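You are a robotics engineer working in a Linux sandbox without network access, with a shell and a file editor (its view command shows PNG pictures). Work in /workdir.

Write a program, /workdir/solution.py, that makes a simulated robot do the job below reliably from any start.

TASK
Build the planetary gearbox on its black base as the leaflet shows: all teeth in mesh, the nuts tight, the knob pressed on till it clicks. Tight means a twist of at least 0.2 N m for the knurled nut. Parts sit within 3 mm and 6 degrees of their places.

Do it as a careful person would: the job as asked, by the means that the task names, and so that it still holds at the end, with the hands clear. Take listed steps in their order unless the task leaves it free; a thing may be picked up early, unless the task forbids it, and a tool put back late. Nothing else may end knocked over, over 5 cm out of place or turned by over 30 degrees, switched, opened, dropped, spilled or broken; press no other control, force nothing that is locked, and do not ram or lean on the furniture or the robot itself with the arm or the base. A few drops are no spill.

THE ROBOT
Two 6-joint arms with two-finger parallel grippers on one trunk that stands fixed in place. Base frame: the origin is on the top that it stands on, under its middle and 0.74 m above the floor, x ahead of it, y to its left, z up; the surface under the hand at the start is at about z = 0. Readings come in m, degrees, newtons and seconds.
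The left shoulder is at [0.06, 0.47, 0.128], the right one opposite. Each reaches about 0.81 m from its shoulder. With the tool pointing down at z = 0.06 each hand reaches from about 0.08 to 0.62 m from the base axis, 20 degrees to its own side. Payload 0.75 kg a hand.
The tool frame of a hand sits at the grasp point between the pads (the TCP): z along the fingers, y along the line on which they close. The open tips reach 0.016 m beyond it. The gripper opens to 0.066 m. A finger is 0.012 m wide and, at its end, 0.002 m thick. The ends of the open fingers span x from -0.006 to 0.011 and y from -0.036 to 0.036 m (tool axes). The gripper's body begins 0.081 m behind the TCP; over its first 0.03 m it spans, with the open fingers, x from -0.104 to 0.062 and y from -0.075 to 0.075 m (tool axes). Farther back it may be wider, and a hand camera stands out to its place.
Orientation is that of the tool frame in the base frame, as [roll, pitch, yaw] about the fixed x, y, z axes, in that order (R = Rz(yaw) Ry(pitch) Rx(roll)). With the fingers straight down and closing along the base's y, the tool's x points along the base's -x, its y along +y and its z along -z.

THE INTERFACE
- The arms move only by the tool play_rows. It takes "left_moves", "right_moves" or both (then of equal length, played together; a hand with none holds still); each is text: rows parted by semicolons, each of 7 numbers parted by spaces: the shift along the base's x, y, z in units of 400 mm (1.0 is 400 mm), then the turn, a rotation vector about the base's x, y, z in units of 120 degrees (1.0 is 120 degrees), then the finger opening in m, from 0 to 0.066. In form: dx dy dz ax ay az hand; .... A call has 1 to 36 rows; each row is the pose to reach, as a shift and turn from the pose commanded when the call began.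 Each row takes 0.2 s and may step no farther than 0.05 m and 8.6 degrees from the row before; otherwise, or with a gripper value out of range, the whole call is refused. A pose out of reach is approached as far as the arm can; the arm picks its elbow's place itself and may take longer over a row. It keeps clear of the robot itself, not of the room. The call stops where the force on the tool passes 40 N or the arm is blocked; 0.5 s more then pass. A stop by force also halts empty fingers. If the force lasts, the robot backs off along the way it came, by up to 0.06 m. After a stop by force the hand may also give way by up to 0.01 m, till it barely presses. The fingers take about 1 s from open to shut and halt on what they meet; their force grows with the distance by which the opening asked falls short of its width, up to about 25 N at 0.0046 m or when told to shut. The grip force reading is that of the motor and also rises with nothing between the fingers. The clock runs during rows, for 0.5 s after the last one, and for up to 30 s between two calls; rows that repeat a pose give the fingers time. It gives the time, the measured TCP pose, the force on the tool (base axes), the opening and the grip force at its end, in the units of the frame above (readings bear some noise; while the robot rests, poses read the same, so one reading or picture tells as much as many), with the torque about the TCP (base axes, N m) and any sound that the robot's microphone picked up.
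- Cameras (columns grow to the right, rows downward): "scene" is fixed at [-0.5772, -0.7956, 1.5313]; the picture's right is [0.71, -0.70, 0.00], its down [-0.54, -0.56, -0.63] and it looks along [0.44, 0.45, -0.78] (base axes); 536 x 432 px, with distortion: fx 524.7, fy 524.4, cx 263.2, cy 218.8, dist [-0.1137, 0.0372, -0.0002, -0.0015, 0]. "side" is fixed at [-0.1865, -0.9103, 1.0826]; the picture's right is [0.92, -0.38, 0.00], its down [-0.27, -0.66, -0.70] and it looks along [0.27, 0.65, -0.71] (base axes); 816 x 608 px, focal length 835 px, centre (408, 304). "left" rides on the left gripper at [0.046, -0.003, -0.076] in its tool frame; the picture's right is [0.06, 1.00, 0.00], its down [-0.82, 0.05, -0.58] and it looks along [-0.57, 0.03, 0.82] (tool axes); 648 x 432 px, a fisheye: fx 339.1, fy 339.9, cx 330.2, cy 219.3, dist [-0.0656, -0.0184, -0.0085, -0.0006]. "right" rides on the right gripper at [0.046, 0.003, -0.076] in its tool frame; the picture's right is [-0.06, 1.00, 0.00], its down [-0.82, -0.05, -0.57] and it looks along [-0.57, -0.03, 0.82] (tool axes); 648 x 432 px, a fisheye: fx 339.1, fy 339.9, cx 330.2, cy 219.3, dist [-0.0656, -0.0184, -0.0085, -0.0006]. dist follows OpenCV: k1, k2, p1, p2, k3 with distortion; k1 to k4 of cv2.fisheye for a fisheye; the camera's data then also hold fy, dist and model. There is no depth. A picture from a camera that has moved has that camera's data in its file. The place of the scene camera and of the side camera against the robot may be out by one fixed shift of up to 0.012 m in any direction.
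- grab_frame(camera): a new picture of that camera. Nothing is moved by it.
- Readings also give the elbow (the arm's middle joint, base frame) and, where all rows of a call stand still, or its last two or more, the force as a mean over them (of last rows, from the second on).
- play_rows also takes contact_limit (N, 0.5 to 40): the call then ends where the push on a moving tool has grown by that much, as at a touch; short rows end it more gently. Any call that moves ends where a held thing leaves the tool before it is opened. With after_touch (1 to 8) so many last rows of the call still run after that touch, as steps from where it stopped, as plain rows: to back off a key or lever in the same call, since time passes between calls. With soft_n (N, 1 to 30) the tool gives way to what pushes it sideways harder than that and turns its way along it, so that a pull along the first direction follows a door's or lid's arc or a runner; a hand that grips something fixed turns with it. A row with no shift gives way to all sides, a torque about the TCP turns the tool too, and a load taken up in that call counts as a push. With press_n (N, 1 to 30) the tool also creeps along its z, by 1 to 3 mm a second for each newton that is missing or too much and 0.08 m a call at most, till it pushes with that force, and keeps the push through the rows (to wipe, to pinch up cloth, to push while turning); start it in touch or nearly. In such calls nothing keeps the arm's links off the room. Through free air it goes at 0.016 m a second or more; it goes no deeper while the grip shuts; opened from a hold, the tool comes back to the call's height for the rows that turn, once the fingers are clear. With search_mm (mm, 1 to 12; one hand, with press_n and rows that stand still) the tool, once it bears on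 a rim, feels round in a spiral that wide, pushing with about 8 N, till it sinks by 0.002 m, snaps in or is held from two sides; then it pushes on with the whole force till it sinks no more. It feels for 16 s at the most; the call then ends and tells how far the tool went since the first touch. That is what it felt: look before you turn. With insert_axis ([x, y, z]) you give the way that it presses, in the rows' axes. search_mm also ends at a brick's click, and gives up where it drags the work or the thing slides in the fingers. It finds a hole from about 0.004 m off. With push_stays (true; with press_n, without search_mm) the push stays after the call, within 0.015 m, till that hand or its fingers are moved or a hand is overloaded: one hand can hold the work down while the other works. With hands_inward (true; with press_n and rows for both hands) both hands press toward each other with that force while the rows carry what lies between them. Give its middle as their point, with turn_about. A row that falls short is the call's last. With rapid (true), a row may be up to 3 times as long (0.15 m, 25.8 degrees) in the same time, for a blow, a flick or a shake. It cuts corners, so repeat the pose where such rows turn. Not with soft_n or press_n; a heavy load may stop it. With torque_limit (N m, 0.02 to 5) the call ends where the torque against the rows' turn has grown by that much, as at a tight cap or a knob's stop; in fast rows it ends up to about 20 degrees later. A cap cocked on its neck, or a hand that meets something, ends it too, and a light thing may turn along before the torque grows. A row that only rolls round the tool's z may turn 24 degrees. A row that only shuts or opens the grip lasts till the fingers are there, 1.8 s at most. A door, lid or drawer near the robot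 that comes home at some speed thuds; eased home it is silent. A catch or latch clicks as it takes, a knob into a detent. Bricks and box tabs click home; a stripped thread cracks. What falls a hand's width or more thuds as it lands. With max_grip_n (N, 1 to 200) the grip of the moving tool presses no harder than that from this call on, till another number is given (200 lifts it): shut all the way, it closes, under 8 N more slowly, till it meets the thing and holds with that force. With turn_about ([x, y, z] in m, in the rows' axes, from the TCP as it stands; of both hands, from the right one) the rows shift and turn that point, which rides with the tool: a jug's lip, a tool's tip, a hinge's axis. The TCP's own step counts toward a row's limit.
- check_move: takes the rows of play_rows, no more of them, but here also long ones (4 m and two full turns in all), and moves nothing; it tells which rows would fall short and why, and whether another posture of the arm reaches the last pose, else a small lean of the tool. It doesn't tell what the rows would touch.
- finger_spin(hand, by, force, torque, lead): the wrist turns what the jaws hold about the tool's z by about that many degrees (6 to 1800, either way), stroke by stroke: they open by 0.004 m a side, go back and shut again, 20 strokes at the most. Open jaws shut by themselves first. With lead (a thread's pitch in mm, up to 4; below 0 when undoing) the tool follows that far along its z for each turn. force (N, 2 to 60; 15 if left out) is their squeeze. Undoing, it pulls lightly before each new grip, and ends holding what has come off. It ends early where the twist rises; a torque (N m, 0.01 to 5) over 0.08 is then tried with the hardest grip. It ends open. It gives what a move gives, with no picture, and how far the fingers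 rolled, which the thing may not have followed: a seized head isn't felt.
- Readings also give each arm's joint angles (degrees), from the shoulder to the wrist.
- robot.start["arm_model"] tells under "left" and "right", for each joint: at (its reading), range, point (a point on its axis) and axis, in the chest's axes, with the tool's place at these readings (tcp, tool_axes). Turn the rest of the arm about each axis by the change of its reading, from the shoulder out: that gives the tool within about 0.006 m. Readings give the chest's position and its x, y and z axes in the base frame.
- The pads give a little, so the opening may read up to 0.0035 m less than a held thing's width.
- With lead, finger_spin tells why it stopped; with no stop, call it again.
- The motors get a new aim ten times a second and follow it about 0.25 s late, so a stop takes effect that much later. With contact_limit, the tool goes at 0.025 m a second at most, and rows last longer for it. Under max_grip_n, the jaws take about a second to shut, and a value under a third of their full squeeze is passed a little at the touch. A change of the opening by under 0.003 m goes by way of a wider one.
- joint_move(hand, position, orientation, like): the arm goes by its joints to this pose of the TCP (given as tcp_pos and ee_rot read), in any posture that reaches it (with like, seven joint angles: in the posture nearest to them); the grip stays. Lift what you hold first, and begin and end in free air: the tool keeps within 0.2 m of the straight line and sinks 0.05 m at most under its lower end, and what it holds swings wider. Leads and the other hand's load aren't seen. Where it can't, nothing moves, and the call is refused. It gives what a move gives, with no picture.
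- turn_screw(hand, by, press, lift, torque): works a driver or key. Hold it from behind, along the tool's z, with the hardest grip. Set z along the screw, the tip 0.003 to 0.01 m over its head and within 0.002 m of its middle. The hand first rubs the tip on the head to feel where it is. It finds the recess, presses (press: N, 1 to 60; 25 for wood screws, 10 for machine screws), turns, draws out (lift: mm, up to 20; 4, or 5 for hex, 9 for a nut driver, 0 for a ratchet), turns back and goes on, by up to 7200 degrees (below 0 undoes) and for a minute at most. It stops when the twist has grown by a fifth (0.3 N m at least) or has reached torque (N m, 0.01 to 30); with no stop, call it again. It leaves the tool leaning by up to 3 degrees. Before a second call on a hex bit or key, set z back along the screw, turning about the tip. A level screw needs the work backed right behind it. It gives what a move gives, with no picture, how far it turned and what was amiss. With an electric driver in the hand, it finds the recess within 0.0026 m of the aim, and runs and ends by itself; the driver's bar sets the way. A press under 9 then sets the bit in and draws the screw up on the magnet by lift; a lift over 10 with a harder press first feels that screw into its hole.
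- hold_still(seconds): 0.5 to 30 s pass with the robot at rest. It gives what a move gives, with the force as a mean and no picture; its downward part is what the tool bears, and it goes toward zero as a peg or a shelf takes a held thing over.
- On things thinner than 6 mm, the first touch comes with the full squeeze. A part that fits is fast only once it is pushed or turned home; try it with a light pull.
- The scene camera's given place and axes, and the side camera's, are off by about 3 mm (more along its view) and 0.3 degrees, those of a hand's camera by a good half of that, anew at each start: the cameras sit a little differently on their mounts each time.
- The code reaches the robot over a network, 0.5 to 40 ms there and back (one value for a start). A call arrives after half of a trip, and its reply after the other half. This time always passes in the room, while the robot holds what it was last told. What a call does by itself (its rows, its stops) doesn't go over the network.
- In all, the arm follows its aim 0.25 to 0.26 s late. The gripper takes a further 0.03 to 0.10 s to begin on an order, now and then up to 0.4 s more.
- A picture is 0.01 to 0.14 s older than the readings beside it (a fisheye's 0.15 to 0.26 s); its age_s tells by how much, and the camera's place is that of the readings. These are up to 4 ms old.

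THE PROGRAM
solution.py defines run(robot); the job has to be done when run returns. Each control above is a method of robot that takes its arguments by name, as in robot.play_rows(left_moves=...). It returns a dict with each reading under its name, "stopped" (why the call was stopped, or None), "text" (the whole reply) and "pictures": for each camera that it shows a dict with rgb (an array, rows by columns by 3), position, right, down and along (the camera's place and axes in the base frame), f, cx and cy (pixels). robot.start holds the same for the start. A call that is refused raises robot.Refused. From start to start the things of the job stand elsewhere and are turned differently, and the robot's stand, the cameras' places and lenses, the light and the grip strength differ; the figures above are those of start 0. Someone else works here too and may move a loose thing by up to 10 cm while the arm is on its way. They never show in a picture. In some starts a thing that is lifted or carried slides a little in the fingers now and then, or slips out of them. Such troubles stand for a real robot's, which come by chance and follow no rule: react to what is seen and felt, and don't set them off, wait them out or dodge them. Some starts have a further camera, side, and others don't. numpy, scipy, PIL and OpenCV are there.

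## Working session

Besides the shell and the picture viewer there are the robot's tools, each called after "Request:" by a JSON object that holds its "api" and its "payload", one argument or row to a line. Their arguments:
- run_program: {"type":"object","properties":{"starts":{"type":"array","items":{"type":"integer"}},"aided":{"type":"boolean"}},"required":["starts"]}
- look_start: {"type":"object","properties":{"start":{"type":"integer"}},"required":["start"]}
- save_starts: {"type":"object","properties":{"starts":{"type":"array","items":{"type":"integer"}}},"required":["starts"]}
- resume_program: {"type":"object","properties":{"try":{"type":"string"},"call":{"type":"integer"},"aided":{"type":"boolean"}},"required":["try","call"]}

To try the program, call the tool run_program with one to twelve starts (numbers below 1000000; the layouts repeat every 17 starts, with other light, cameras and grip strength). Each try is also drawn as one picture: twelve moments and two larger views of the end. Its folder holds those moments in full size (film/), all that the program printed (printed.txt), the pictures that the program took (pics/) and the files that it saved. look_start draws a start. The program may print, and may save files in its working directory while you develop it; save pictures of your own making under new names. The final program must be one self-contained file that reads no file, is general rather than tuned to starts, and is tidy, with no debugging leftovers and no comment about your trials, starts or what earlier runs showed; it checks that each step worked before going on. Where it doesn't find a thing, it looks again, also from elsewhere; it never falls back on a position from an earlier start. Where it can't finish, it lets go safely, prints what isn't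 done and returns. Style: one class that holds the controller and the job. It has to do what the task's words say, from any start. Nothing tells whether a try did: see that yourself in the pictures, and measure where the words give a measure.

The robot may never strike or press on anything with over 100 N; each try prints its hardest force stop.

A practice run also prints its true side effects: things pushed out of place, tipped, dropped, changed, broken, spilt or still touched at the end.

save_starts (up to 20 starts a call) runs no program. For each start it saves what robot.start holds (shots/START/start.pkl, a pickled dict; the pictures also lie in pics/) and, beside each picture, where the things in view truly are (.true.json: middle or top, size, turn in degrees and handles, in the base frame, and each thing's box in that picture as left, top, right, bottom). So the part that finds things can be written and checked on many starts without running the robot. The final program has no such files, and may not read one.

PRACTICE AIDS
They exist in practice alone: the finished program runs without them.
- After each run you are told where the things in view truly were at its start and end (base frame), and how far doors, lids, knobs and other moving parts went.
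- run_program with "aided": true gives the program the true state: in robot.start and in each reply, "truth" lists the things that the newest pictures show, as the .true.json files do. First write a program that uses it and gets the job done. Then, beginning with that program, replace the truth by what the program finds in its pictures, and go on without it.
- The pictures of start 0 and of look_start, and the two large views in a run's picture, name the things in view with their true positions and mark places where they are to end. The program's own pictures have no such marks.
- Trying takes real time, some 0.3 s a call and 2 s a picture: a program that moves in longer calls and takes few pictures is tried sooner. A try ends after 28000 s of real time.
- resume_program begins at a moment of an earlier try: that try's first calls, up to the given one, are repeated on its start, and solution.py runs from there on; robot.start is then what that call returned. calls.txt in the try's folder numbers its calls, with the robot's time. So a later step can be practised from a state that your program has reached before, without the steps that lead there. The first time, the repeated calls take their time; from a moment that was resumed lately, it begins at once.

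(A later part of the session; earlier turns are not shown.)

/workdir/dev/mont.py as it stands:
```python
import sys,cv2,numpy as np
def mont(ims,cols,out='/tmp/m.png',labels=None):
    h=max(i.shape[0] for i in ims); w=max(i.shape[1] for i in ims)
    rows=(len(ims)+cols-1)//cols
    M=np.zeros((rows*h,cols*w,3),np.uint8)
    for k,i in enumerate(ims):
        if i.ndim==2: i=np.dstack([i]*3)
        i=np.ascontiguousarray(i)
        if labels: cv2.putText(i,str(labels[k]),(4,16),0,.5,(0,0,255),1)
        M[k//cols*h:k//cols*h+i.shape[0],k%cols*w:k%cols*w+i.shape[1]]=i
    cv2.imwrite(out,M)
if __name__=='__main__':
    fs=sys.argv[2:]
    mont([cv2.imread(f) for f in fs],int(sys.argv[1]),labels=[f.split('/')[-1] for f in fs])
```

```bash
cd /workdir && cat src/6_class.py
```

```text
# ---------------------------------------------------------------- the robot and its job

# Places to look from, as heading toward the other arm, radius from the shoulder, height, lean.
BASE_OUTLOOKS = [(70, 0.33, 0.27, 0), (52, 0.36, 0.27, 0), (35, 0.28, 0.28, 10), (88, 0.25, 0.27, 10)]
TABLE_OUTLOOKS = [(105, 0.2, 0.26, 5), (90, 0.17, 0.24, -20), (45, 0.2, 0.24, -20),
                  (0, 0.2, 0.24, -20), (0, 0.25, 0.28, 10), (30, 0.28, 0.28, 10)]
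PARKED = (0, 0.22, 0.25, 0)

LEAFLET = ["bush", "output carrier", "ring", *["planet"] * 3, "middle carrier", "ring",
           *["planet"] * 3, "sun", "cover", *["nut"] * 3, "knob"]
GEARS = ("planet", "sun")
LUGGED = ("ring", "cover")  # their holes go over the studs
PROUD = {"planet": 5.5, "sun": 5.5, "nut": 10}  # mm by which a part may seem to stand above its seat
STUD_TOP = 100 * MM
SNUG, TIGHT = 0.15, 0.3  # twist on a nut, N m
CLEARLY_SEEN = 0.42  # quality of a fit
STEEPEST = rad([-50, 40])  # the leans at which the hand still clears the table


class GearboxBuilder:
    """Moves the arms, keeps track of the parts and does the leaflet's steps in order."""

    def __init__(self, robot):
        self.robot = robot
        self.reading = robot.start
        self.arms = [Bag(name=name, shoulder=shoulder, error=np.zeros(6), opening=OPEN, held=None)
                     for name, shoulder in SHOULDERS.items()]
        self.busy = self.arms[0]  # the arm that is at work; the other one is parked
        self.base = None
        self.room = Bag(heights=np.full(GRID_X.shape, -1, "f4"))
        self.loose = []  # parts still to be fitted, with poses in the robot's frame
        self.built = []  # parts in the gearbox, with poses in the frame of its base
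        self.rotor = []  # of these, the topmost carrier and the gears on it
        self.clicked = False

    # ------------------------------------------------------------ moving

    def read_pose(self, arm):
        turn = Rotation.from_euler("xyz", self.reading[f"{arm.name}_ee_rot"], degrees=True)
        return pose(turn.as_matrix(), self.reading[f"{arm.name}_tcp_pos"])

    def joints(self, arm):
        return backward(SHOULDERS[arm.name], self.read_pose(arm)) + arm.error

    def tool(self, arm):
        return forward(arm.shoulder, self.joints(arm))

    def gap(self, arm):
        return self.reading[f"{arm.name}_opening"]

    def slack(self, arm):
        """How far the joints' aims lead them, as far as friction accounts for it."""
        return np.clip(arm.aim - self.joints(arm), -STICTION, STICTION)

    def push(self, arm):
        """How far the tool is aimed into what it touches; a millimetre is about a newton."""
        q = self.joints(arm)
        return (jacobian(arm.shoulder, q) @ (arm.aim - q - self.slack(arm)))[:3]

    def take_over(self, arm):
        """Orders the pose that the arm reads, so that its command is known from here on."""
        self.forget_lead(arm)
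        self.reading = self.robot.joint_move(hand=arm.name,
                                             position=self.reading[f"{arm.name}_tcp_pos"],
                                             orientation=self.reading[f"{arm.name}_ee_rot"])

    def forget_lead(self, arm):
        arm.aim = self.joints(arm)
        arm.command = arm.aim - arm.error

    def send(self, arm, moves, change, **options):
        """Plays rows that change the joints' aim by so much; False where they were cut short."""
        rows = [np.r_[move[:3] / 0.4, move[3:] / rad(120), arm.opening] for move in moves]
        text = ";".join(" ".join(f"{value:.6f}" for value in row) for row in rows)
        self.reading = self.robot.play_rows(**{f"{arm.name}_moves": text}, **options)
        arm.aim, arm.command = arm.aim + change, arm.command + change
        self.clicked |= any(sound in self.reading["text"] for sound in ("click", "snap"))
        cut_short = self.reading["stopped"] or "out of reach" in self.reading["text"]
        if cut_short:
            self.forget_lead(arm)
        self.check_grip(arm)
        return not cut_short

    def check_grip(self, arm):
        if arm.held and self.gap(arm) < (arm.held.width - 6) * MM:
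            kind, arm.held = arm.held.kind, None
            raise InterruptedError(f"the {kind} is not between the fingers")

    def play(self, arm, aims):
        """Takes the joints' aims through the given ones, in rows of an allowed length."""
        path = np.clip(np.array(aims) - arm.aim + arm.command, JOINT_LOW - rad(8), JOINT_HIGH + rad(4))
        poses = [forward(arm.shoulder, arm.command)]
        for last, q in zip([arm.command, *path], path):
            step = twist(poses[-1], forward(arm.shoulder, q))
            count = 1 + int(max(norm(step[:3]) / 0.049, norm(step[3:]) / rad(8.3)))
            poses += [forward(arm.shoulder, each) for each in np.linspace(last, q, count + 1)[1:]]
        return self.send(arm, [twist(poses[0], each) for each in poses[1:]], path[-1] - arm.command)

    def roll(self, arm, opening, angle, step=23, **options):
        """Sets the fingers, then rolls the hand about its own axis."""
        self.play(arm, [arm.aim - self.slack(arm)])
        arm.opening = opening
        axis = forward(arm.shoulder, arm.command)[:3, 2]
        angles = np.linspace(0, angle, 2 + int(abs(deg(angle)) / step))
        return self.send(arm, [np.r_[0, 0, 0, axis * each] for each in angles],
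                         np.eye(6)[5] * angle, **options)

    def follow(self, arm, route, speed=1.0, touching=False):
        """Moves through joint waypoints, easing in and out, with each aim set past the friction.

        In free air, a lead beyond the friction is an error of the reckoning and is forgotten.
        """
        here, slack = self.joints(arm), self.slack(arm)
        if not touching:
            arm.aim = here + slack
        push = arm.aim - here - slack
        fine = np.vstack([np.linspace(a, b, 7)[:-1] for a, b in zip([here, *route], route)]
                         + [route[-1]])
        poses = [forward(arm.shoulder, q) for q in fine]
        steps = np.array([twist(a, b) for a, b in zip(poses, poses[1:])])
        way = np.r_[0, np.cumsum(np.maximum(norm(steps[:, :3], axis=1) / 0.042,
                                            norm(steps[:, 3:], axis=1) / rad(7.4)) + 1e-9)]
        pace = np.r_[0.3, np.ones(int(way[-1] / speed + 0.3)), 0.6, 0.25]
        marks = np.cumsum(pace) / pace.sum() * way[-1]
        path = np.array([np.interp(marks, way, column) for column in fine.T]).T
        aims = []
        for last, q in zip([here, *path], path):
            heading = np.clip((q - last) / rad(0.04), -1, 1)
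            slack = slack + heading * STICTION - abs(heading) * slack
            aims.append(q + slack + push)
        return all(self.play(arm, piece) for piece in np.array_split(aims, 1 + len(aims) // 23))

    def glide(self, arm, goal, speed=0.3, touching=False):
        """Moves the tool along a straight line."""
        here = self.tool(arm)
        shares = np.linspace(0, 1, 2 + int(norm(twist(here, goal)[:3]) / 0.01))[1:]
        route = [backward(arm.shoulder, part_way(here, goal, share)) for share in shares]
        route = np.clip(route, JOINT_LOW - rad(6), JOINT_HIGH + rad(3))
        return self.follow(arm, route, speed, touching)

    def home_in(self, arm, goal, across, height):
        """Corrects until the fingertips are within so many mm of the goal's; False if far off.

        The joints overshoot small steps, so a small miss is made up only in part.
        """
        halts = 0
        for attempt in range(13):
            miss = twist(self.tool(arm) @ pose(position=TIP), goal @ pose(position=TIP))
            worst = max(norm(miss[:2]) / (across * MM), abs(miss[2]) / (height * MM),
                        norm(miss[3:]) / rad(0.4 + 0.4 * across))
            if attempt == 12 or halts == 2 or worst < max(1, attempt / 5):
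                break
            share = 0.65 if attempt and norm(miss[:3]) < 7 * MM else 1
            halts += not self.glide(arm, part_way(self.tool(arm), goal, share))
        return norm(miss[:2]) < (across + 4) * MM and abs(miss[2]) < (height + 7) * MM

    def settle(self, arm, goal, across, height):
        if not self.home_in(arm, goal, across, height):
            raise InterruptedError(f"the {arm.name} hand does not get to its place")

    def fingers(self, arm, opening):
        arm.opening = min(opening, OPEN)
        self.send(arm, np.zeros((2, 6)), 0)

    def bodies(self, but=None):
        """Everything known on the table, as (kind, pose in the robot's frame)."""
        if self.base is None:
            return []
        return ([("base", self.base)]
                + [(part.kind, self.base @ part.pose) for part in self.built if part is not but]
                + [(part.kind, part.pose) for part in self.loose if part is not but])

    def swing(self, arm, goal):
        """Takes the tool to a pose in free air, by a wider way where the first is barred."""
        for detour in range(3):
            if self.follow(arm, self.route(arm, goal, detour), 1 - 0.3 * detour):
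                return
        raise InterruptedError(f"the way of the {arm.name} hand is barred")

    def route(self, arm, goal, detour):
        """Joint waypoints of the roomiest of a few ways to a pose."""
        maps = obstacle_maps(self.room.heights, self.bodies())
        points = hand_points(self.gap(arm))
        if arm.held:
            points = np.vstack([points, carry(arm.held.pose, SHAPES[arm.held.kind].point[::3])])
        start, end = self.joints(arm), backward(arm.shoulder, goal)
        before, after = (norm(forward(0, q)[:2, 3]) for q in (start, end))
        end[1] -= SAG * max(0, after - before) / after

        def lifted(q, height):
            return backward(arm.shoulder, raised(forward(arm.shoulder, q), height))

        def drawn_in(q, radius):
            place = np.r_[arm.shoulder[:2] + radius * unit(q[0]), 0.19 + 0.02 * detour]
            return np.r_[backward(arm.shoulder, tool_pose(place, q[0]))[:5], q[5]]

        def cost(route):
            path = np.vstack([np.linspace(a, b, 3 + int(deg(abs(b - a).max()) / 3))[1:]
                              for a, b in zip([start] + route, route)])[:-1]
            costs = [crowding(maps, carry(forward(arm.shoulder, q), points)) for q in path]
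            return max(costs) + 3 * np.mean(costs) + 1000 * (min(map(joint_margin, path)) < -0.1)

        routes = [[end]] + [[via(start, size), via(end, size), end] for via, size in
                            ((lifted, 0.03), (lifted, 0.07), (drawn_in, 0.36), (drawn_in, 0.22))]
        routes = routes[2 * detour:]
        return routes[0] if cost(routes[0]) <= 3 else min(routes, key=cost)

    def go_to_outlook(self, arm, outlook):
        heading, radius, height, lean = outlook
        heading = -np.sign(arm.shoulder[1]) * rad(heading)
        place = np.r_[arm.shoulder[:2] + radius * unit(heading), height]
        if norm(self.tool(arm)[:3, 3] - place) > 0.03:
            self.swing(arm, tool_pose(place, heading, rad(lean)))

    def go_over(self, arm, place, aside=0):
        """Takes the hand to where its camera looks down on a place, from so many degrees aside."""
        away = place[:2] - arm.shoulder[:2]
        heading = np.arctan2(away[1], away[0]) + rad(aside)
        spot = arm.shoulder[:2] + np.clip(norm(away) - 0.03, 0.2, 0.48) * unit(heading)
        self.swing(arm, tool_pose(np.r_[spot, 0.17], heading))

    def make_way_for(self, arm):
        for other in self.arms:
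            if other is not arm:
                self.go_to_outlook(other, PARKED)
        self.busy = arm

    def arm_for(self, place):
        """The arm nearest to a place, with the other one out of its way."""
        arm = min(self.arms, key=lambda each: norm(place - each.shoulder))
        self.make_way_for(arm)
        return arm

    # ------------------------------------------------------------ seeing

    def snap(self, arm):
        self.reading = self.robot.hold_still(seconds=0.5)
        picture = self.robot.grab_frame(camera=arm.name)["pictures"][arm.name]
        return Bag(arm=arm, picture=picture, joints=self.joints(arm) - arm.error,
                   opening=self.gap(arm))

    def view_of(self, shot):
        arm = shot.arm
        return make_view(shot.picture, forward(arm.shoulder, shot.joints + arm.error), arm.mount,
                         shot.opening)

    def look(self, arm):
        view = self.view_of(self.snap(arm))
        self.check_grip(arm)
        return view

    def get_bearings(self):
        """Finds the cameras' mounts, the base, the arms' errors, the room and the parts."""
        for arm in self.arms:
            picture = self.robot.grab_frame(camera=arm.name)["pictures"][arm.name]
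            told = inverse(self.read_pose(arm)) @ camera_pose(picture)
            fitted = fit_mount(picture, told, OPEN)
            arm.mount = fitted.pose if fitted.quality > 0.5 else told
            self.take_over(arm)
        shots, sightings = [], []
        for arm in self.arms:
            self.make_way_for(arm)
            seen = []
            for outlook in BASE_OUTLOOKS:
                self.go_to_outlook(arm, outlook)
                shots.append(self.snap(arm))
                view = self.view_of(shots[-1])
                found = find_base(view)
                if found.quality > CLEARLY_SEEN:
                    seen.append((arm.name, shots[-1].joints, inverse(view.tool) @ found.pose))
                if len(seen) == 2:
                    break
            if not seen:
                raise RuntimeError(f"the {arm.name} camera does not find the base")
            sightings += seen
            for outlook in TABLE_OUTLOOKS:
                self.go_to_outlook(arm, outlook)
                shots.append(self.snap(arm))
        self.base, errors = fit_arm_errors(sightings)
        for arm in self.arms:
            arm.error, arm.shoulder = errors[arm.name][:6], arm.shoulder + errors[arm.name][6:]
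            arm.aim, arm.base = arm.aim + arm.error, self.base
        views = [self.view_of(shot) for shot in shots]
        self.room = measure_room(table_map(views), self.base)
        self.loose = self.parts_in(views, None)

    def parts_in(self, views, lost):
        """The loose parts that the views show beside the gearbox."""
        hull = carry(self.base, plate(0, self.headroom() - 0.02, circle(0.07)).corners.reshape(-1, 3))
        for view in views if self.built else []:
            cv2.fillConvexPoly(view.clear, cv2.convexHull(pixels_of(view, hull).astype("i4")), 0)
        return spot_parts(views, table_map(views), self.room, lost)

    def is_missing(self, kind):
        known = self.built + [part for part in self.loose if part.quality > CLEARLY_SEEN]
        return sum(part.kind == kind for part in known) < LEAFLET.count(kind)

    def look_for(self, arm, kind):
        """Notes a part of a kind that lies near the place under this hand, or on the gearbox."""
< truncated lines 300-578 >
...=inverse(self.tool(arm)) @ part.pose, width=width)
        held.pose[1, 3] = inverse(grip)[1, 3]
        self.loose = [other for other in self.loose if other is not part]
        self.fingers(arm, (width - 10) * MM)
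        arm.held = held
        self.check_grip(arm)

    def draw_clear(self, arm):
        """Slides the held part away from the arm's mounting plate, where it might catch."""
        outline = carry(self.tool(arm) @ arm.held.pose, SHAPES[arm.held.kind].point)
        away = min((outline - arm.shoulder)[:, :2], key=norm)
        if norm(away) < PLATE_RADIUS + 2 * MM:
            self.glide(arm, pose(position=np.r_[0.025 * away / norm(away), MM]) @ self.tool(arm), 0.2)

    def let_go(self, arm):
        """Lifts the hand clear, after standing what it holds in the open, as upright as it can."""
        try:
            if arm.held:
                self.rise(arm, self.headroom() - (self.tool(arm) @ arm.held.pose)[2, 3])
                tool = self.open_place(arm)
                self.swing(arm, raised(tool, 0.06))
                self.home_in(arm, raised(tool, 8 * MM), 3, 3)
                self.glide(arm, tool, 0.2)
                self.fingers(arm, self.gap(arm) + 13 * MM)
        except InterruptedError:
            if arm.held:
                raise
        self.release(arm)

    def ease(self, arm):
        """Takes back what the aim has been pushed beyond the hand's place."""
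        if norm(self.push(arm)) > MM:
            self.play(arm, np.linspace(arm.aim, self.joints(arm) + self.slack(arm), 3)[1:])

    def lower(self, arm, goal, entry, rest):
        """Lowers the held part toward the tool pose goal, feeling its way with a light push.

        The part meets its seat entry above the goal, and is to stop rest above it.
        """
        point = arm.held.pose[:3, 3]
        foot = pose(position=carry(goal, point))
        probe, stalls = np.eye(4), 0
        for _ in range(45):
            *aside, left = carry(self.tool(arm), point) - foot[:3, 3]
            if left < rest + MM or stalls > 8:
                break
            touching, inside = left < entry + 1.5 * MM, left < entry - 5 * MM
            spare = (9 if inside else 5) * MM + touching * self.push(arm)[2]
            step = np.clip(spare, 0, min(left - rest, (7 if inside else 3) * MM))
            if spare < 1.5 * MM:
                stalls += 1
                probe = upright(*(0.6 + 0.15 * stalls) * MM * unit(2.4 * stalls), 0,
                                0.6 * MM / SHAPES[arm.held.kind].radius * np.sin(1.7 * stalls))
            elif inside:
                probe = upright(*0.5 * np.array(aside))
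            elif left > entry + 8 * MM:
                step = left - entry - 5 * MM
            if not self.glide(arm, raised(foot @ probe @ inverse(foot) @ goal, left - step), 0.2,
                              touching):
                break
        self.ease(arm)

    def carry_over(self, arm, step):
        """Brings the held part over the seat that suits the way it is held; gives that seat."""
        grip = inverse(arm.held.pose)
        cost, seat = self.best_seat(arm, step, step.seats(), grip,
                                    obstacle_maps(self.room.heights, self.bodies()))
        if cost > BLOCKED:
            raise InterruptedError(f"the {step.kind} sits badly in the fingers")
        self.swing(arm, raised(arm.base @ seat @ grip, self.headroom() - seat[2, 3]))
        return seat

    def insert(self, arm, step, seat):
        """Lines the held part up with a seat and lowers it till it is well in; gives the seat."""
        held, maps = arm.held, obstacle_maps(self.room.heights, self.bodies())
        entry = step.rim - seat[2, 3]
        lowered, attempts = False, 0
        for _ in range(11):
            view = self.look(arm)
            self.sight_held(arm, view)
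            self.sight_stack(arm, view)
            seat = nearest(step.seats(), seat)
            goal = arm.base @ seat @ inverse(held.pose)
            off = inverse(arm.base @ seat) @ view.tool @ held.pose
            tips = carry(inverse(held.pose), hand_points(self.gap(arm)))[:, 2].min()
            rest = step.rest + np.clip(GRIPS[step.kind].height * MM - tips, 0, 2 * MM)
            enough = min(rest + (3 if attempts < 2 else 9) * MM, entry - 4.7 * MM)
            if lowered and off[2, 3] < enough and tilt_of(off) < rad(8) and norm(off[:2, 3]) < 5 * MM:
                return seat
            if lowered:
                self.rise(arm, entry + 9 * MM - off[2, 3])
                lowered = False
            elif self.best_seat(arm, step, [seat], inverse(held.pose), maps)[0] > 2 * BLOCKED:
                break
            elif off[2, 3] > entry + 0.022 or norm(off[:2, 3]) > 5 * MM or tilt_of(off) > rad(4):
                self.settle(arm, raised(goal, max(off[2, 3] - 2 * MM, entry + 0.01)), 2.5, 4)
                self.settle(arm, raised(goal, entry + 0.011), 2, 4)
            else:
                self.lower(arm, goal, entry, rest)
                lowered, attempts = True, attempts + 1
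        raise InterruptedError(f"the {step.kind} does not go in")

    def nut_stance(self, arm, nut, angle, height):
        """The tool's pose round a nut, leaning only as far as the arm's reach makes it."""
        tips = carry(arm.base @ nut.pose, (0, 0, height))
        heading = np.arctan2(*(tips - arm.shoulder)[1::-1])
        for lean in rad(np.arange(16)):
            tool = tool_pose(tips, heading, lean) @ upright(yaw=angle) @ pose(position=-NUT_TIP)
            if backward(arm.shoulder, tool)[2] > rad(41):
                break
        return tool

    def screw(self, nut):
        """Runs a nut down its stud, stroke by stroke, till it has twice borne the full twist.

        The strokes are short till the thread has caught: a long one may lift a loose nut off.
        """
        arm = self.arm_for((self.base @ nut.pose)[:3, 3])
        self.swing(arm, self.nut_stance(arm, nut, 0, 0.045))
        leaning = self.nut_stance(arm, nut, 0, 0.01)[2, 2] > -np.cos(rad(3.5))
        proud, at_first, caught, stops = 8 * MM, 0, False, 0
        for _ in range(50):
            span = rad(300 if caught and not stops and not leaning else 100)
            self.fingers(arm, 40 * MM)
            self.home_in(arm, self.nut_stance(arm, nut, self.joints(arm)[5], 0.03), 4, 8)
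            self.roll(arm, 40 * MM, -span / 2 - self.joints(arm)[5])
            self.home_in(arm, self.nut_stance(arm, nut, -span / 2, 0.03), 2.5, 8)
            found = self.sight_seated(arm, nut)
            if found.quality > 0.28:
                proud = np.clip(found.pose[2, 3], 0, 8 * MM)
                at_first = at_first or proud
                caught |= proud < at_first - 0.7 * MM
            if not self.home_in(arm, self.nut_stance(arm, nut, -span / 2, 7 * MM + proud / 2), 1.5, 2):
                continue
            turned = self.roll(arm, 16 * MM, span, 3 if stops else 23 if proud > 2 * MM else 10,
                               torque_limit=TIGHT if stops else SNUG)
            gripped = self.gap(arm) > 21 * MM
            if not gripped and found.quality < 0.33:
                raise InterruptedError("the nut has come off its stud")
            resisted = gripped and not turned and "torque grew" in self.reading["text"]
            stops = stops + 1 if resisted and proud < 3 * MM else 0
            if stops == 3:
                break
        self.release(arm)
        found = self.inspect(arm, nut)
        if stops < 3 or found.quality < 0.28 or found.pose[2, 3] > 3 * MM:
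            raise RuntimeError("a nut does not come tight")

    def press(self, arm):
        """Pushes down harder and harder, till a click is heard."""
        for _ in range(6):
            if self.clicked or not self.glide(arm, raised(self.tool(arm), -6 * MM), 0.2, True):
                break
        self.ease(arm)

    def rise(self, arm, height):
        if height > 0:
            self.glide(arm, raised(self.tool(arm), height))

    def release(self, arm):
        """Lets go and rises clear. Fingers whose backs bear on the ring would lift it along."""
        arm.held, wide = None, min(OPEN, self.gap(arm) + 5 * MM)
        for _ in range(4):
            self.fingers(arm, wide)
            if self.gap(arm) > wide - MM:
                break
            self.fingers(arm, self.gap(arm) - 0.2 * MM)
            self.rise(arm, 3 * MM)
        self.rise(arm, max(0.03, self.headroom() + 0.01 - carry(self.tool(arm), TIP)[2]))
        self.fingers(arm, OPEN)

    def inspect(self, arm, part):
        """The pose of a part just put in, in the frame of its seat; in doubt it looks again."""
        found = self.sight_seated(arm, part)
        for aside in 0, 4, -4:
            if found.quality > 0.4:
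                break
            self.go_over(arm, (self.base @ part.pose)[:3, 3], aside)
            found = max(found, self.sight_seated(arm, part), key=lambda fit: fit.quality)
        return found

    def mount(self, arm, step, grip):
        """Puts the held part in and checks it; takes hold again where it stands proud or askew."""
        seat, built, rotor = self.carry_over(arm, step), self.built, self.rotor
        self.clicked = False
        for attempt in range(4):
            try:
                seat = self.insert(arm, step, seat)
                if step.kind == "knob":
                    self.press(arm)
            except InterruptedError:
                if arm.held:
                    raise
            part, slipped = Bag(kind=step.kind, pose=seat), arm.held is None
            self.add(part)
            try:
                self.release(arm)
                found = self.inspect(arm, part)
            finally:
                self.built, self.rotor, seat = built, rotor, part.pose
            if found.quality < (0.4 if slipped else 0.28) or found.pose[2, 3] < -7 * MM:
                raise InterruptedError(f"the {step.kind} is not in its seat")
            askew = step.kind in LUGGED and abs(yaw_of(found.pose)) > rad(6)
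            if not askew and found.pose[2, 3] < PROUD.get(step.kind, 3.5) * MM and (
                    self.clicked or step.kind != "knob"):
                if step.kind in GEARS + LUGGED:
                    part.pose = seat @ upright(*found.pose[:2, 3], 0, yaw_of(found.pose))
                if step.kind == "nut":
                    self.screw(part)
                return self.add(part)
            if attempt < 3:
                part.pose = arm.base @ seat @ found.pose
                arm.opening = (GRIPS[step.kind].width + 7) * MM
                self.swing(arm, raised(part.pose @ grip, self.headroom() - seat[2, 3]))
                self.settle(arm, raised(part.pose @ grip, 0.02), 1.5, 4)
                self.grasp(arm, part, grip, GRIPS[step.kind].width)
                self.rise(arm, askew * (self.headroom() - (seat @ found.pose)[2, 3]))
        raise RuntimeError(f"the {step.kind} does not come home")

    def add(self, part):
        self.built = self.built + [part]
        self.rotor = [part] if "carrier" in part.kind else self.rotor + [part] * (part.kind in GEARS)
        return part

    def fit_part(self, kind, places, rim, rest=1 * MM):
        """Puts a part of a kind into one of places().

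        It meets a rim at the given height, and is let go with rest still to sink.
        """
        step = Bag(kind=kind, rim=rim, rest=rest,
                   seats=lambda: [seat for place in places() for seat in alike(kind, place)])
        failed = []
        while len(failed) < 14:
            way = self.find_way(step, failed)
            try:
                self.pick(way.arm, way.part, way.grip, way.width)
                if way.direct:
                    return self.mount(way.arm, step, way.grip)
            except InterruptedError as hitch:
                print(f"Trying again: {hitch}.")
            failed.append(way)
            self.let_go(self.busy)
            if all(part is not way.part for part in self.loose):
                self.look_for(self.busy, kind)
        raise RuntimeError(f"the {kind} could not be put in")

    # ------------------------------------------------------------ the leaflet

    def build_stage(self, carrier, floor, level):
        """Adds a ring on the floor and three planets at the level; gives the place of their sun."""
        ring = self.fit_part("ring", lambda: [upright(z=floor)], STUD_TOP)
        gap = yaw_of(ring.pose) + rad(5)

        def free_pins():
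            pins = carry(carrier.pose, np.c_[PINS * MM, np.zeros(3)])[:, :2] - ring.pose[:2, 3]
            radii = norm(pins, axis=1)[:, None]
            pins = ring.pose[:2, 3] + pins / radii * np.clip(radii - 0.2 * MM, 29.6 * MM, 30.6 * MM)
            return [upright(*pin, level, 3 * gap - 2 * yaw_of(carrier.pose)) for pin in pins
                    if all(norm(pin - part.pose[:2, 3]) > 0.012 for part in self.rotor)]

        for _ in range(3):
            self.fit_part("planet", free_pins, level + 17 * MM, floor + 12.7 * MM - level)
        return lambda: upright(*carrier.pose[:2, 3] / 2, level,
                               4 * yaw_of(carrier.pose) - 3 * gap + rad(15))

    def build(self):
        def between_studs(place):
            return [place @ upright(yaw=rad(30) * np.round(2 - yaw_of(place) / rad(30)))]

        def free_studs():
            return [upright(*stud, 84 * MM) for stud in STUDS * MM
                    if all(norm(stud - part.pose[:2, 3]) > 0.012 for part in self.built)]

        self.get_bearings()
        self.fit_part("bush", lambda: [upright(z=16 * MM)], 30 * MM, 5 * MM)
        carrier = self.fit_part("output carrier", lambda: between_studs(upright(z=17.5 * MM)),
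                                32 * MM, 2 * MM)
        sun_place = self.build_stage(carrier, 30 * MM, 37 * MM)
        carrier = self.fit_part("middle carrier", lambda: between_studs(sun_place()), 53 * MM)
        sun_place = self.build_stage(carrier, 54 * MM, 59.3 * MM)
        self.fit_part("sun", lambda: [sun_place()], 76 * MM)
        self.rotor = []
        self.fit_part("cover", lambda: [upright(z=78 * MM)], 111 * MM)
        for _ in range(3):
            self.fit_part("nut", free_studs, STUD_TOP - MM, 6 * MM)
        self.fit_part("knob", lambda: [upright(z=97 * MM)], 110 * MM, 4 * MM)

    def stand_down(self):
        """Puts down what is still held and takes both hands clear."""
        for arm in self.arms:
            if arm.held or self.tool(arm)[2, 3] < self.headroom():
                self.let_go(arm)
            self.go_to_outlook(arm, PARKED)

    def work(self):
        for job in self.build, self.stand_down:
            try:
                job()
            except (RuntimeError, InterruptedError, self.robot.Refused) as trouble:
                print(f"Stopped: {trouble}.")
        left = LEAFLET[len(self.built):]
        print(f"Not fitted: {', '.join(left)}." if left else "The gearbox is built.")


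def run(robot):
    GearboxBuilder(robot).work()
```

```bash
cd /workdir && sed -n 298,582p src/6_class.py
```

```text
    def look_for(self, arm, kind):
        """Notes a part of a kind that lies near the place under this hand, or on the gearbox."""
        place = self.tool(arm)[:2, 3]
        self.go_over(arm, place)
        found = [part for part in self.parts_in([self.look(arm)], kind)
                 if part.kind == kind and norm(part.pose[:2, 3] - place) < 0.15
                 and not any(overlap(part, known) for known in self.loose)]
        self.loose += found[:1]
        if norm(place - self.base[:2, 3]) < 0.15 and self.is_missing(kind):
            self.look_on_gearbox(kind)

    def look_on_gearbox(self, kind):
        """Notes a part that has fallen on the gearbox, where two views agree on it."""
        arm, views = self.arm_for(self.base[:3, 3]), []
        for aside in 7, -7, 0:
            self.go_over(arm, self.base[:3, 3], aside)
            views.insert(0, view := self.look(arm))
            self.sight_stack(arm, view)
            view.eye = self.base @ inverse(arm.base) @ view.eye
        others = self.bodies()
        for view in views:
            agreed = [sorted((refine(each, alone(kind), fit.pose, FREE_SPREAD, others)
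                              for each in views), key=lambda fit: stray_merit(kind, fit, others))[1]
                      for fit in spot_perched(view, kind, self.base, self.headroom(), others)]
            best = max(agreed, key=lambda fit: stray_merit(kind, fit, others), default=None)
            if best and stray_merit(kind, best, others) > 0.33:
                self.loose.append(Bag(kind=kind, pose=set_back(view, kind, best.pose),
                                      quality=best.quality, perched=True))
                return

    def hunt(self, kind, shift):
        """Searches the whole table for a lost kind of part, with the outlooks shifted sideways."""
        views = []
        for arm, (heading, *rest) in product(self.arms, BASE_OUTLOOKS + TABLE_OUTLOOKS):
            self.make_way_for(arm)
            self.go_to_outlook(arm, (heading + shift, *rest))
            views.append(self.look(arm))
        self.loose = self.parts_in(views, kind)
        if self.is_missing(kind):
            self.look_on_gearbox(kind)

    def sight_loose(self, view, part, close):
        """Measures a loose part afresh, and from afar also how it lies; False where it is gone."""
        others = [body for body in self.bodies(part) if norm(body[1] - part.pose, axis=0)[3] < 0.17]
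        kind, reach = part.kind, 12 if close else 40
        if part.perched:
            found = fit_freely(view, kind, part.pose, reach // 2, others)
        else:
            level = upright(*foot_of(kind, part.pose), yaw_of(part.pose))
            as_before = close or ends_look_alike(view, kind, level[:3, 3])
            rests = [rest for rest in resting_poses(kind)
                     if not as_before or abs(tilt_of(rest) - tilt_of(part.pose)) < 0.1]
            found = fit_resting(view, kind, rests, level, reach, others)
            if not close and found.quality < CLEARLY_SEEN and is_wide(kind):
                propped = fit_propped(view, kind, part.pose, reach, others)
                if propped.quality > found.quality + 0.1:
                    part.perched = abs(tilt_of(propped.pose) - tilt_of(found.pose)) > rad(3)
                    found = propped
        part.pose, part.quality = nearest(alike(kind, found.pose), part.pose), found.quality
        return found.quality > (0.2 if close else 0.3)

    def sight_held(self, arm, view):
        """Measures how the part sits in the fingers; a slide is believed where it fits better."""
        held, pinch = arm.held, view.tool @ pose(position=PINCH)
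        body = [(held.kind, pose(position=-PINCH) @ held.pose)]
        freedom = np.array([1, 1, 1, 1 if is_wide(held.kind) else 0.25, 1,
                            1 if LOOKS[held.kind].period else 0.1])
        pivots = [pose(rot_y(angle)) for angle in rad(np.arange(-49, 50, 7))]
        by_teeth = [body[0][1] @ upright(yaw=yaw) @ inverse(body[0][1])
                    for yaw in rad([0, -10, 10] if held.kind == "ring" else [0])]
        trials = [([pinch], HELD_SPREAD, 0)] + [
            ([raised(pinch, z * MM) @ pivot for pivot in pivots], SLID_SPREAD,
             0.05 if held.kind == "knob" else 0.015) for z in (-6, -3, 0, 3, 6)]
        best = 0.2
        for guesses, spread, doubt in trials:
            rough = search(view, body, guesses, 20, spread * freedom)
            for turn in by_teeth:
                found = refine(view, body, rough.pose @ turn, spread * freedom)
                move = twist(pinch, found.pose)
                merit = found.quality - doubt - 5 * norm(move[:3]) - 0.1 * norm(move[3:])
                if merit > best:
                    best, held.pose = merit, inverse(view.tool) @ found.pose @ body[0][1]

    def sight_stack(self, arm, view):
        """Measures the base's pose as this arm sees it, and how far the gears have turned."""
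        fixed = [part for part in self.built if part.kind in ("bush", *LUGGED)]
        found = search(view, alone("base") + [(part.kind, part.pose) for part in fixed],
                       [arm.base, self.base], 16, STACK_SPREAD, self.screens(arm, view, fixed)[1:])
        if found.quality > 0.25:
            arm.base = found.pose
        if self.rotor:
            self.sight_rotor(arm, view)

    def screens(self, arm, view, but):
        """What may hide these parts of the gearbox: the base, its other parts and a held one."""
        screens = [("base", arm.base)] + [(part.kind, arm.base @ part.pose) for part in self.built
                                          if all(part is not other for other in but)]
        return screens + ([(arm.held.kind, view.tool @ arm.held.pose)] if arm.held else [])

    def sight_rotor(self, arm, view):
        """Follows the topmost carrier and its gears, which turn at a touch."""
        screens = self.screens(arm, view, self.rotor)
        hub = upright(*self.rotor[0].pose[:3, 3])

        def rolled(angle):
            spin = {"planet": -3 * angle, "sun": 3 * angle}
            return [(part.kind, inverse(hub) @ part.pose @ upright(yaw=spin.get(part.kind, 0)))
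                    for part in self.rotor]

        def best(angles):
            slid = [(slide(view, rolled(angle), frame, 2, screens)[0], angle, frame) for angle in angles
                    for frame in [arm.base @ upright(z=hub[2, 3], yaw=angle)]]
            return max((refine(view, rolled(angle), frame, ROTOR_SPREAD, screens)
                        for _, angle, frame in sorted(slid, key=lambda entry: -entry[0])[:2]),
                       key=lambda fit: fit.quality)

        found = best(rad(np.arange(-6, 7, 2)))
        if found.quality < 0.35:
            found = best(rad(np.arange(-60, 61, 2)))
        if found.quality > 0.3 and found.support > 60:
            moved = inverse(arm.base) @ found.pose
            for part, (_, at) in zip(self.rotor, rolled(yaw_of(moved))):
                part.pose = upright(*moved[:2, 3], hub[2, 3], yaw_of(moved)) @ at

    def sight_seated(self, arm, part):
        """Fits a part at or above its seat; the fit's pose is in the frame of that seat."""
        view = self.look(arm)
        self.sight_stack(arm, view)
        seat, screens = arm.base @ part.pose, self.screens(arm, view, [part])
        turns = turns_of(part.kind, 6 if part.kind in GEARS + LUGGED else 360)
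        found = max((refine(view, alone(part.kind), seat @ raised(turn, z * MM), SEATED_SPREAD, screens)
                     for z in (0, 4, 8, 12, 16) for turn in turns), key=lambda fit: fit.quality)
        found.pose = inverse(seat) @ found.pose
        return found

    # ------------------------------------------------------------ planning

    def stance_cost(self, arm, tool, rise, points, maps):
        """The cost of working at a tool pose and of rising straight up from it."""
        cost = max(posture_cost(backward(arm.shoulder, raised(tool, z)) - arm.error)
                   for z in (0, rise))
        return cost if cost > BLOCKED else cost + crowding(maps, carry(tool, points))

    def gearbox_cost(self, arm, tool, rise, opening, maps):
        """The cost of a stance with the fingertips among the parts of the gearbox."""
        points = hand_points(opening)
        tips = points[:, 2] > -0.01
        cost = self.stance_cost(arm, tool, rise, points[~tips], maps)
        return cost + (cost < BLOCKED and tip_crowding(self.bodies()[:1 + len(self.built)],
                                                       carry(tool, points[tips])))

    def best_seat(self, arm, step, seats, grip, maps):
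        """The cost of the seat that is easiest to serve with this grip, and that seat.

        A part that is held by its very edge serves none: it would tip out at the first touch.
        """
        costs = [self.gearbox_cost(arm, raised(self.base @ seat @ grip, step.rest - 1.5 * MM),
                                   self.headroom() - seat[2, 3], (GRIPS[step.kind].width + 4) * MM, maps)
                 for seat in seats]
        by_edge = carry(grip, TIP)[2] > SHAPES[step.kind].height - 3 * MM
        return min(costs) + 3 * BLOCKED * by_edge, seats[np.argmin(costs)]

    def grips_for(self, step):
        """Ways to hold a part, the best first: direct ones suit its seat, others right it."""
        maps, options = obstacle_maps(self.room.heights, self.bodies()), []
        spec = GRIPS[step.kind]
        for arm, angle, side, lean in product(self.arms, spec.angles,
                                              (1, -1) if LOOKS[step.kind].period == 120 else (1,),
                                              (0, 8, -8, 16, -16, 24, -24, 32)):
            grip = grip_pose(step.kind, rad(angle), side, rad(lean))
            cost, _ = self.best_seat(arm, step, step.seats(), grip, maps)
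            options.append(Bag(arm=arm, grip=grip, width=spec.width, direct=cost < DETOUR,
                               suits="standing", cost=min(cost, DETOUR) + 0.45 * abs(lean) + 0.1 * lean))
        for arm, heading, lean in product(self.arms, (0, pi) if step.kind in FALLS else (),
                                          rad(np.arange(-180, 180, 5))):
            options.append(Bag(arm=arm, grip=righting_grip(step.kind, heading, lean),
                               width=FALLS[step.kind].width, direct=False, suits="fallen",
                               cost=50 * abs(lean - np.clip(lean, *STEEPEST)) + 10 * abs(lean)))
        for arm in self.arms if step.kind == "planet" else ():
            options.append(Bag(arm=arm, grip=FACE_GRIP, width=16, direct=False, suits="perched",
                               cost=60))
        return sorted(options, key=lambda option: option.cost)

    def taking_cost(self, option, part, tool, maps):
        """The cost of taking hold of a loose part at a tool pose, which the camera should see."""
        opening = opening_for(part, option.width)
        if part.perched:
            cost = self.gearbox_cost(option.arm, tool, 0.06, opening, maps) - option.cost / 2
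        else:
            cost = self.stance_cost(option.arm, tool, 0.06, hand_points(opening), maps)
        return (cost + option.cost + 100 * max(0, 0.64 + tool[2, :3] @ SIGHT[:, 2])
                + 30 * abs(tool[2, 1]) + 500 * max(0, CLEARLY_SEEN - part.quality))

    def plan(self, step, failed):
        """The easiest way to take a part toward its seat, unlike the ways that failed, or None.

        A part that lies on the gearbox comes first, and any grip may do for it.
        """
        best, options = Bag(cost=BLOCKED, part=None), self.grips_for(step)
        for part in sorted(self.loose, key=lambda part: not part.perched):
            if part.kind != step.kind or best.part and best.part.perched:
                continue
            maps = obstacle_maps(self.room.heights, self.bodies(part))
            state = "fallen" if tilt_of(part.pose) > 0.1 else "standing"
            for option in options:
                if option.cost / (1 + part.perched) > best.cost or not (
                        part.perched or option.suits == state):
                    continue
                for start, shy in product(alike(step.kind, part.pose),
                                          (0,) if option.suits == "standing" else (0, 3, 5)):
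                    tool = raised(start @ option.grip, shy * MM)
                    if tool[2, 2] > -0.6 or abs(tool[2, 1]) > (0.5 if part.perched else 0.3):
                        continue
                    cost = self.taking_cost(option, part, tool, maps) + shy ** 2 + sum(
                        40 * near(way.tool, tool, 0.02) + 40 * (way.part is part) for way in failed)
                    if cost < best.cost:
                        best = Bag(**{**vars(option), "cost": cost, "grip": inverse(start) @ tool},
                                   part=part, tool=tool)
        if not best.part:
            return None
        best.part.pose = best.tool @ inverse(best.grip)
        return best

    def find_way(self, step, failed):
        """A way to take a part; where none is known, the table is searched again."""
        shifts = [0, 15, -15]
        while not (way := self.plan(step, failed)):
            if not shifts:
                raise RuntimeError(f"no {step.kind} is to be found within reach")
            self.hunt(step.kind, shifts.pop(0))
        return way

    def open_place(self, arm):
        """A tool pose that has the held part on the table, with room to take hold of it again."""
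        held, maps = arm.held, obstacle_maps(self.room.heights, self.bodies())
        room = cv2.distanceTransform((self.room.free & (maps[0] < 0)).astype("u1"), cv2.DIST_L2, 5)
        lean = np.clip(lean_for(held.pose), *STEEPEST)
        next_lean = -0.7 * lean * (abs(lean_for(held.pose) - lean) > 0.3)
        points, options = hand_points(OPEN), []
        for heading, radius in product(rad(np.arange(-100, 101, 3)), np.arange(0.2, 0.52, 0.02)):
            place = np.r_[arm.shoulder[:2] + radius * unit(heading), 0]
            spare = lookup(room, cells_of(place)) * CELL - SHAPES[held.kind].radius
            for turn in rad(np.arange(-135, 136, 45)) if spare > 0.012 else ():
                tool = tool_pose((0, 0, 0), heading + turn, lean)
                tool[:3, 3] = place - foot_of(held.kind, tool @ held.pose)
                tool = raised(tool, max(0, 2 * MM - carry(tool, points)[:, 2].min()))
                again = tool_pose(place + [0, 0, 0.024], heading + turn, next_lean)
                options.append((sum(self.stance_cost(arm, each, 0.06, points, maps)
                                    for each in (tool, again)) - 1000 * min(spare, 0.06), tool))
        if not options:
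            raise RuntimeError(f"there is no room to put the {held.kind} down")
        return min(options, key=lambda option: option[0])[1]

    def headroom(self):
        """The height at which a part's foot passes over the gearbox."""
        return 0.014 + max([STUD_TOP] + [part.pose[2, 3] + SHAPES[part.kind].height
                                         for part in self.built])

    # ------------------------------------------------------------ handling

    def pick(self, arm, part, grip, width):
        """Takes up a loose part, measuring it afresh on the way down."""
        self.make_way_for(arm)
        arm.opening = opening_for(part, width)
        self.swing(arm, raised(part.pose @ grip, 0.075))
        for height, leeway, close in (0.04, 6, False), (0.025 * part.perched, 2.5, True):
            planned = part.pose @ grip
            self.settle(arm, raised(planned, height), 2.5, leeway)
            if not self.sight_loose(self.look(arm), part, close):
                self.loose = [other for other in self.loose if other is not part]
                raise InterruptedError(f"the {part.kind} is not where it was")
            if not near(planned, part.pose @ grip, 0.015):
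                raise InterruptedError(f"the {part.kind} has moved")
        self.grasp(arm, part, grip, width)
        self.draw_clear(arm)
        self.rise(arm, 0.05)
        self.sight_held(arm, self.look(arm))

    def grasp(self, arm, part, grip, width):
        self.settle(arm, part.pose @ grip, 1, 1.2)
        held = Bag(kind=part.kind, pose=inverse(self.tool(arm)) @ part.pose, width=width)
        held.pose[1, 3] = inverse(grip)[1, 3]
        self.loose = [other for other in self.loose if other is not part]
        self.fingers(arm, (width - 10) * MM)
        arm.held = held
```

```bash
cd /workdir && cat dev/brief.sh; cat runs/033_start118/printed.txt | head -60; dev/brief.sh runs/033_start118 | cut -c1-220 | tail -60
```

```text
#!/bin/bash
# one line per part
for f in "$@"; do echo "== $f"; awk '
function out(){ if(k!="") printf "%s t%s c%s lean%s picks%d lowers%d stops%d %s %s\n",k,t,c,lean,p,l,st,ins,x }
/^ fit_part/{out(); k=$4; t=substr($2,3); c=substr($3,3); p=0;l=0;st=0;ins="";x="";lean=""}
/=plan/{for(i=1;i<=NF;i++) if($i=="lean") lean=lean" "substr($2,1,1)$(i+1)}
/^ *pick t/{p++} /^ *lower t/{l++} /force on the tool passed/{st++} /!!INT/{$1="";x=x" <"$0">"} /out of reach/{x=x" OOR"} /thud/{x=x" THUD"} /=open_place/{x=x" DOWN"} /^ *tamp t/{x=x" TAMP"}
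/=screw|=press/{x=x" "$1$2}
/=inspect/{$1="";ins=$0}
/Error/{x=x" "$0}
END{out()}' $f/dev.txt; done
Trying again: the bush does not go in.
Trying again: the bush is not between the fingers.
Trying again: the bush sits badly in the fingers.
Trying again: the planet is not where it was.
Trying again: the planet is not between the fingers.
Stopped: no planet is to be found within reach.
Not fitted: planet, sun, cover, nut, nut, nut, knob.
built 10 real 2228 cpu 255
== runs/033_start118
bush t62 c54 lean r8 r0 r25 r0 r0 picks5 lowers1 stops0  #24 q0.85/363 [-0.0 0.1 -0.2]r[0.2 -0.4 0.1]  < insert 102.3 the bush does not go in> DOWN THUD < carry_over 146.8 the bush is not between the fingers> DOWN < carr
output t311 c204 lean r0 picks1 lowers1 stops0  #31 q0.68/481 [0.1 -0.0 1.0]r[0.4 -0.1 -0.0] 
ring t361 c238 lean r0 picks1 lowers1 stops0  #38 q0.59/983 [-0.0 0.1 0.5]r[-0.1 0.1 0.2] 
planet t441 c292 lean r0 picks1 lowers1 stops0  #45 q0.71/353 [-0.0 -0.2 1.6]r[1.1 -0.2 -1.8] 
planet t505 c334 lean r0 picks1 lowers1 stops0  #52 q0.70/398 [0.3 -0.2 1.8]r[1.0 0.7 2.2] 
planet t567 c376 lean r8 picks1 lowers1 stops0  #59 q0.67/392 [-0.2 -0.3 1.6]r[1.5 -0.4 -0.2] 
middle t627 c414 lean r16 picks1 lowers1 stops0  #66 q0.63/564 [0.0 0.0 -0.8]r[-0.7 0.2 0.0] 
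ring t689 c453 lean l-8 picks1 lowers1 stops0  #72 q0.64/1218 [0.1 0.0 0.1]r[-0.1 -0.5 0.0] 
planet t747 c488 lean r0 picks1 lowers1 stops0  #79 q0.62/363 [-0.0 0.0 1.7]r[0.2 -1.0 3.8] 
planet t811 c526 lean l-16 l-16 l-16 picks3 lowers1 stops0  #92 q0.68/410 [0.1 -0.0 1.3]r[0.3 0.3 -3.7]  < pick 828.4 the planet is not where it was> THUD < carry_over 863.8 the planet is not between the fingers> THUD
planet t931 c598 lean picks0 lowers0 stops0   < fit_part 1253.5 no planet is to be found within reach>
```

```bash
cd /workdir && awk '/fit_part t811/{f=1} f{print}' runs/033_start118/dev.txt | cut -c1-200 | head -120; ls runs/033_start118; cat dev/pics.py
```

```text
calls.txt
dev.txt
film
film.png
pics
printed.txt
solution.py
v
# pics.py run t0 t1 [zoom] [cols] : hand pictures of a clean run between two robot times
import sys,glob,cv2,json,re
sys.path.insert(0,'/workdir/dev')
from mont import mont
def grabs(run):
    d=f'/workdir/runs/{run}'
    T=[(int(l.split()[0]),float(l.split()[1])) for l in open(d+'/calls.txt') if 'grab_frame' in l]
    F=sorted((f for f in glob.glob(d+'/pics/*.png') if not f.split('/')[-1].startswith('000')),key=lambda f:int(f.split('/')[-1].split('_')[0]))
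    assert len(T)==len(F),(len(T),len(F)); return [(c,t,f) for (c,t),f in zip(T,F)]
if __name__=='__main__':
    a=sys.argv; G=[g for g in grabs(a[1]) if any(float(x.split('-')[0])<=g[1]<=float(x.split('-')[1]) for x in a[2].split(','))]; z=float(a[3])
    mont([cv2.resize(cv2.imread(f)[::-1,::-1],None,fx=z,fy=z,interpolation=cv2.INTER_AREA) for c,t,f in G],int(a[4]),labels=[f'c{c} t{t:.0f}' for c,t,f in G])
```

```bash
cd /workdir && grep -n "fit_part" runs/033_start118/dev.txt | tail -4; awk '/fit_part t=811/{f=1} f{print}' runs/033_start118/dev.txt | cut -c1-200 | head -120
```

```text
322: fit_part t=747 c=488 planet
355: fit_part t=811 c=526 planet
408: fit_part t=931 c=598 planet
428:  !!INT fit_part 1253.5 no planet is to be found within reach
 fit_part t=811 c=526 planet
  =plan left cost 13 from [296.9 239.2] lean -16 q [-45  18 107   1  69   3] tilt0 True
  pick t=811 c=526 left planet
   =sight_loose q- [7.6 -23.3 16.6]r[11.0 -89.4 -5.7] z-0.0 tilt90
   !!INT pick 828.4 the planet is not where it was
  let_go t=828 c=532 left
  =look_for[3] co kn nu nu nu pl pl su
  =plan left cost 14 from [302.0 174.9] lean -16 q [-52  26  93   2  75   7] tilt0 True
  pick t=838 c=538 left planet
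   =sight_loose q- [-0.7 -0.0 0.5]r[-0.0 -0.0 0.1] z0.5 tilt0
   =sight_loose q- [-0.1 0.2 0.5]r[0.0 0.0 -0.2] z1.0 tilt0
   =settle[4] [0.0 0.4 -0.0]r[0.1 -0.0 -0.1]
   =fingers[1] 23.0 -> 32.3 31.0N [-0.1 -0.4 0.8]
   =sight_held #84 q0.46/351 [-0.2 0.0 1.8]r[-0.4 -1.5 -0.0] gap 32.3
  !! play_rows 863.8 heard: thud | stopped in row 7 (left hand): the held thing left the tool
  !!INT carry_over 863.8 the planet is not between the fingers
  let_go t=864 c=554 left
   !! play_rows 865.7 heard: thud, thud
  =look_for[3] co kn nu nu nu pl su
  =plan left cost 14 from [184.5 173.4] lean -16 q [-69  17 109   3  68  11] tilt0 True
  pick t=873 c=560 left planet
   =sight_loose q- [-0.3 0.0 0.5]r[-0.0 0.0 -0.3] z0.5 tilt0
   =sight_loose q- [-0.1 -0.2 0.3]r[0.0 0.0 0.1] z0.8 tilt0
   =settle[1] [0.7 -0.2 -0.4]r[0.0 0.0 0.1]
   =fingers[1] 23.0 -> 32.0 30.8N [0.1 -0.1 0.5]
   =sight_held #88 q0.46/359 [0.3 -0.0 0.6]r[-0.0 -0.3 -0.0] gap 32.0
  =carry_over[2] [ -53   41   44  -10   84 -129]
  insert t=901 c=576 left planet
   =sight_held #89 q0.67/530 [-0.1 0.0 -0.2]r[-0.0 0.4 -0.1] gap 32.0
   =sight_rotor #89 q0.68/656 [-1.3 -0.3 37.0]r[-0.0 -0.0 -172.0]
   =sight_stack #89 q0.59/1078 [-0.5 0.0 -0.3]r[-0.1 0.4 0.0] part [9.6 24.0 112.0] tilt 2.6
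   =sight_held #90 q0.70/543 [0.0 -0.0 -0.2]r[-0.0 -0.1 -0.1] gap 32.0
   =sight_rotor #90 q0.68/643 [-1.4 -0.2 37.0]r[-0.0 -0.0 -171.9]
   =sight_stack #90 q0.56/1069 [0.1 0.2 -0.2]r[-0.0 -0.2 -0.0] part [8.7 29.1 84.8] tilt 0.5
   lower t=907 c=582 left
    . [0.2 1.5 19.8] p [-0.4 -0.7 -0.3] F [9.0 -10.5 3.5]
    . [0.3 1.4 19.9] p [-0.3 -1.4 -3.1] F [-6.9 8.3 -1.3]
    . [1.3 0.4 20.6] p [-1.0 -0.7 -3.6] F [-10.2 13.2 -1.6]
    . [0.2 -1.2 19.7] p [-0.6 0.5 -1.9] F [2.4 -2.4 3.2]
    . [-0.5 -0.3 18.2] p [0.2 0.1 -1.5] F [-8.0 10.0 -1.6]
    . [-0.0 -0.2 15.0] p [0.4 0.4 -1.6] F [0.4 -0.7 3.3]
    . [0.4 -0.0 11.9] p [0.4 0.7 -1.5] F [2.4 -2.8 4.7]
    . [-0.1 0.1 9.1] p [0.6 0.6 -2.1] F [-2.7 3.6 1.3]
    . [-0.1 0.1 8.7] p [-0.0 0.0 -0.1] F [4.6 -3.9 4.8]
   =sight_held #91 q0.67/521 [0.1 -0.0 -0.1]r[-0.0 -0.3 0.0] gap 32.0
   =sight_rotor #91 q0.66/602 [-0.6 -0.1 37.0]r[-0.0 -0.0 -172.2]
   =sight_stack #91 q0.56/1036 [0.3 0.8 0.2]r[0.4 -0.7 0.1] part [10.8 27.8 67.0] tilt 0.6
  =insert[17] True
  inspect t=930 c=596 left planet
   =sight_rotor #92 q0.56/828 [-1.3 0.2 37.0]r[-0.0 -0.0 -172.5]
   =sight_stack #92 q0.59/1557 [-0.4 -0.8 -0.1]r[-0.3 0.7 -0.0]
   =sight_seated[2] #92 q0.68/410 [0.1 -0.0 1.3]r[0.3 0.3 -3.7]
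  =inspect[2] #92 q0.68/410 [0.1 -0.0 1.3]r[0.3 0.3 -3.7]
 fit_part t=931 c=598 planet
  look_on_gearbox t=1015 c=659 planet
   =sight_rotor #113 q0.58/572 [-0.8 0.3 37.0]r[-0.0 -0.0 -172.3]
   =sight_stack #113 q0.54/1694 [-1.0 -1.2 -0.3]r[0.1 0.3 -0.3]
   =sight_rotor #114 q0.57/527 [-0.8 -0.1 37.0]r[-0.0 -0.0 -172.5]
   =sight_stack #114 q0.54/1732 [1.2 1.0 0.8]r[-0.1 -0.3 0.0]
   =sight_rotor #115 q0.61/803 [-0.9 0.1 37.0]r[-0.0 -0.0 -172.5]
   =sight_stack #115 q0.53/1738 [-0.9 -0.6 -0.5]r[0.1 0.1 0.1]
  =look_on_gearbox[9] ('#115', [], [([0.359, -0.022, 0.067], 56.0, 0), ([0.365, -0.073, 0.067], 33.0, 0), ([0.362, -0.023, 0.045], -20.0, 0), ([0.363, -0.076, 0.045], -106.0, 0), ([0.318, -0.051, 0.04
  =hunt[70] co kn nu nu nu su
  =hunt[62] co kn nu nu nu pl@90 su
  look_on_gearbox t=1236 c=792 planet
   =sight_rotor #156 q0.60/575 [-0.9 0.4 37.0]r[-0.0 -0.0 -172.2]
   =sight_stack #156 q0.53/1661 [-0.3 -0.2 -0.4]r[0.0 0.1 -0.0]
   =sight_rotor #157 q0.59/557 [-0.8 -0.2 37.0]r[-0.0 -0.0 -172.5]
   =sight_stack #157 q0.54/1746 [1.1 0.8 0.9]r[-0.1 -0.2 -0.1]
   =sight_rotor #158 q0.60/798 [-0.8 0.1 37.0]r[-0.0 -0.0 -172.5]
   =sight_stack #158 q0.54/1736 [-0.7 -0.5 -0.5]r[-0.0 0.1 0.0]
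  =look_on_gearbox[9] ('#158', [], [([0.359, -0.022, 0.067], 56.0, 0), ([0.365, -0.073, 0.067], 33.0, 0), ([0.362, -0.023, 0.045], -20.0, 0), ([0.363, -0.076, 0.045], -106.0, 0), ([0.318, -0.051, 0.04
  =hunt[71] co kn nu nu nu pl@90? su
  !!INT fit_part 1253.5 no planet is to be found within reach
```

```bash
cd /workdir && python dev/pics.py 033_start118 811-935 0.5 5
```

```text
(no output)
```

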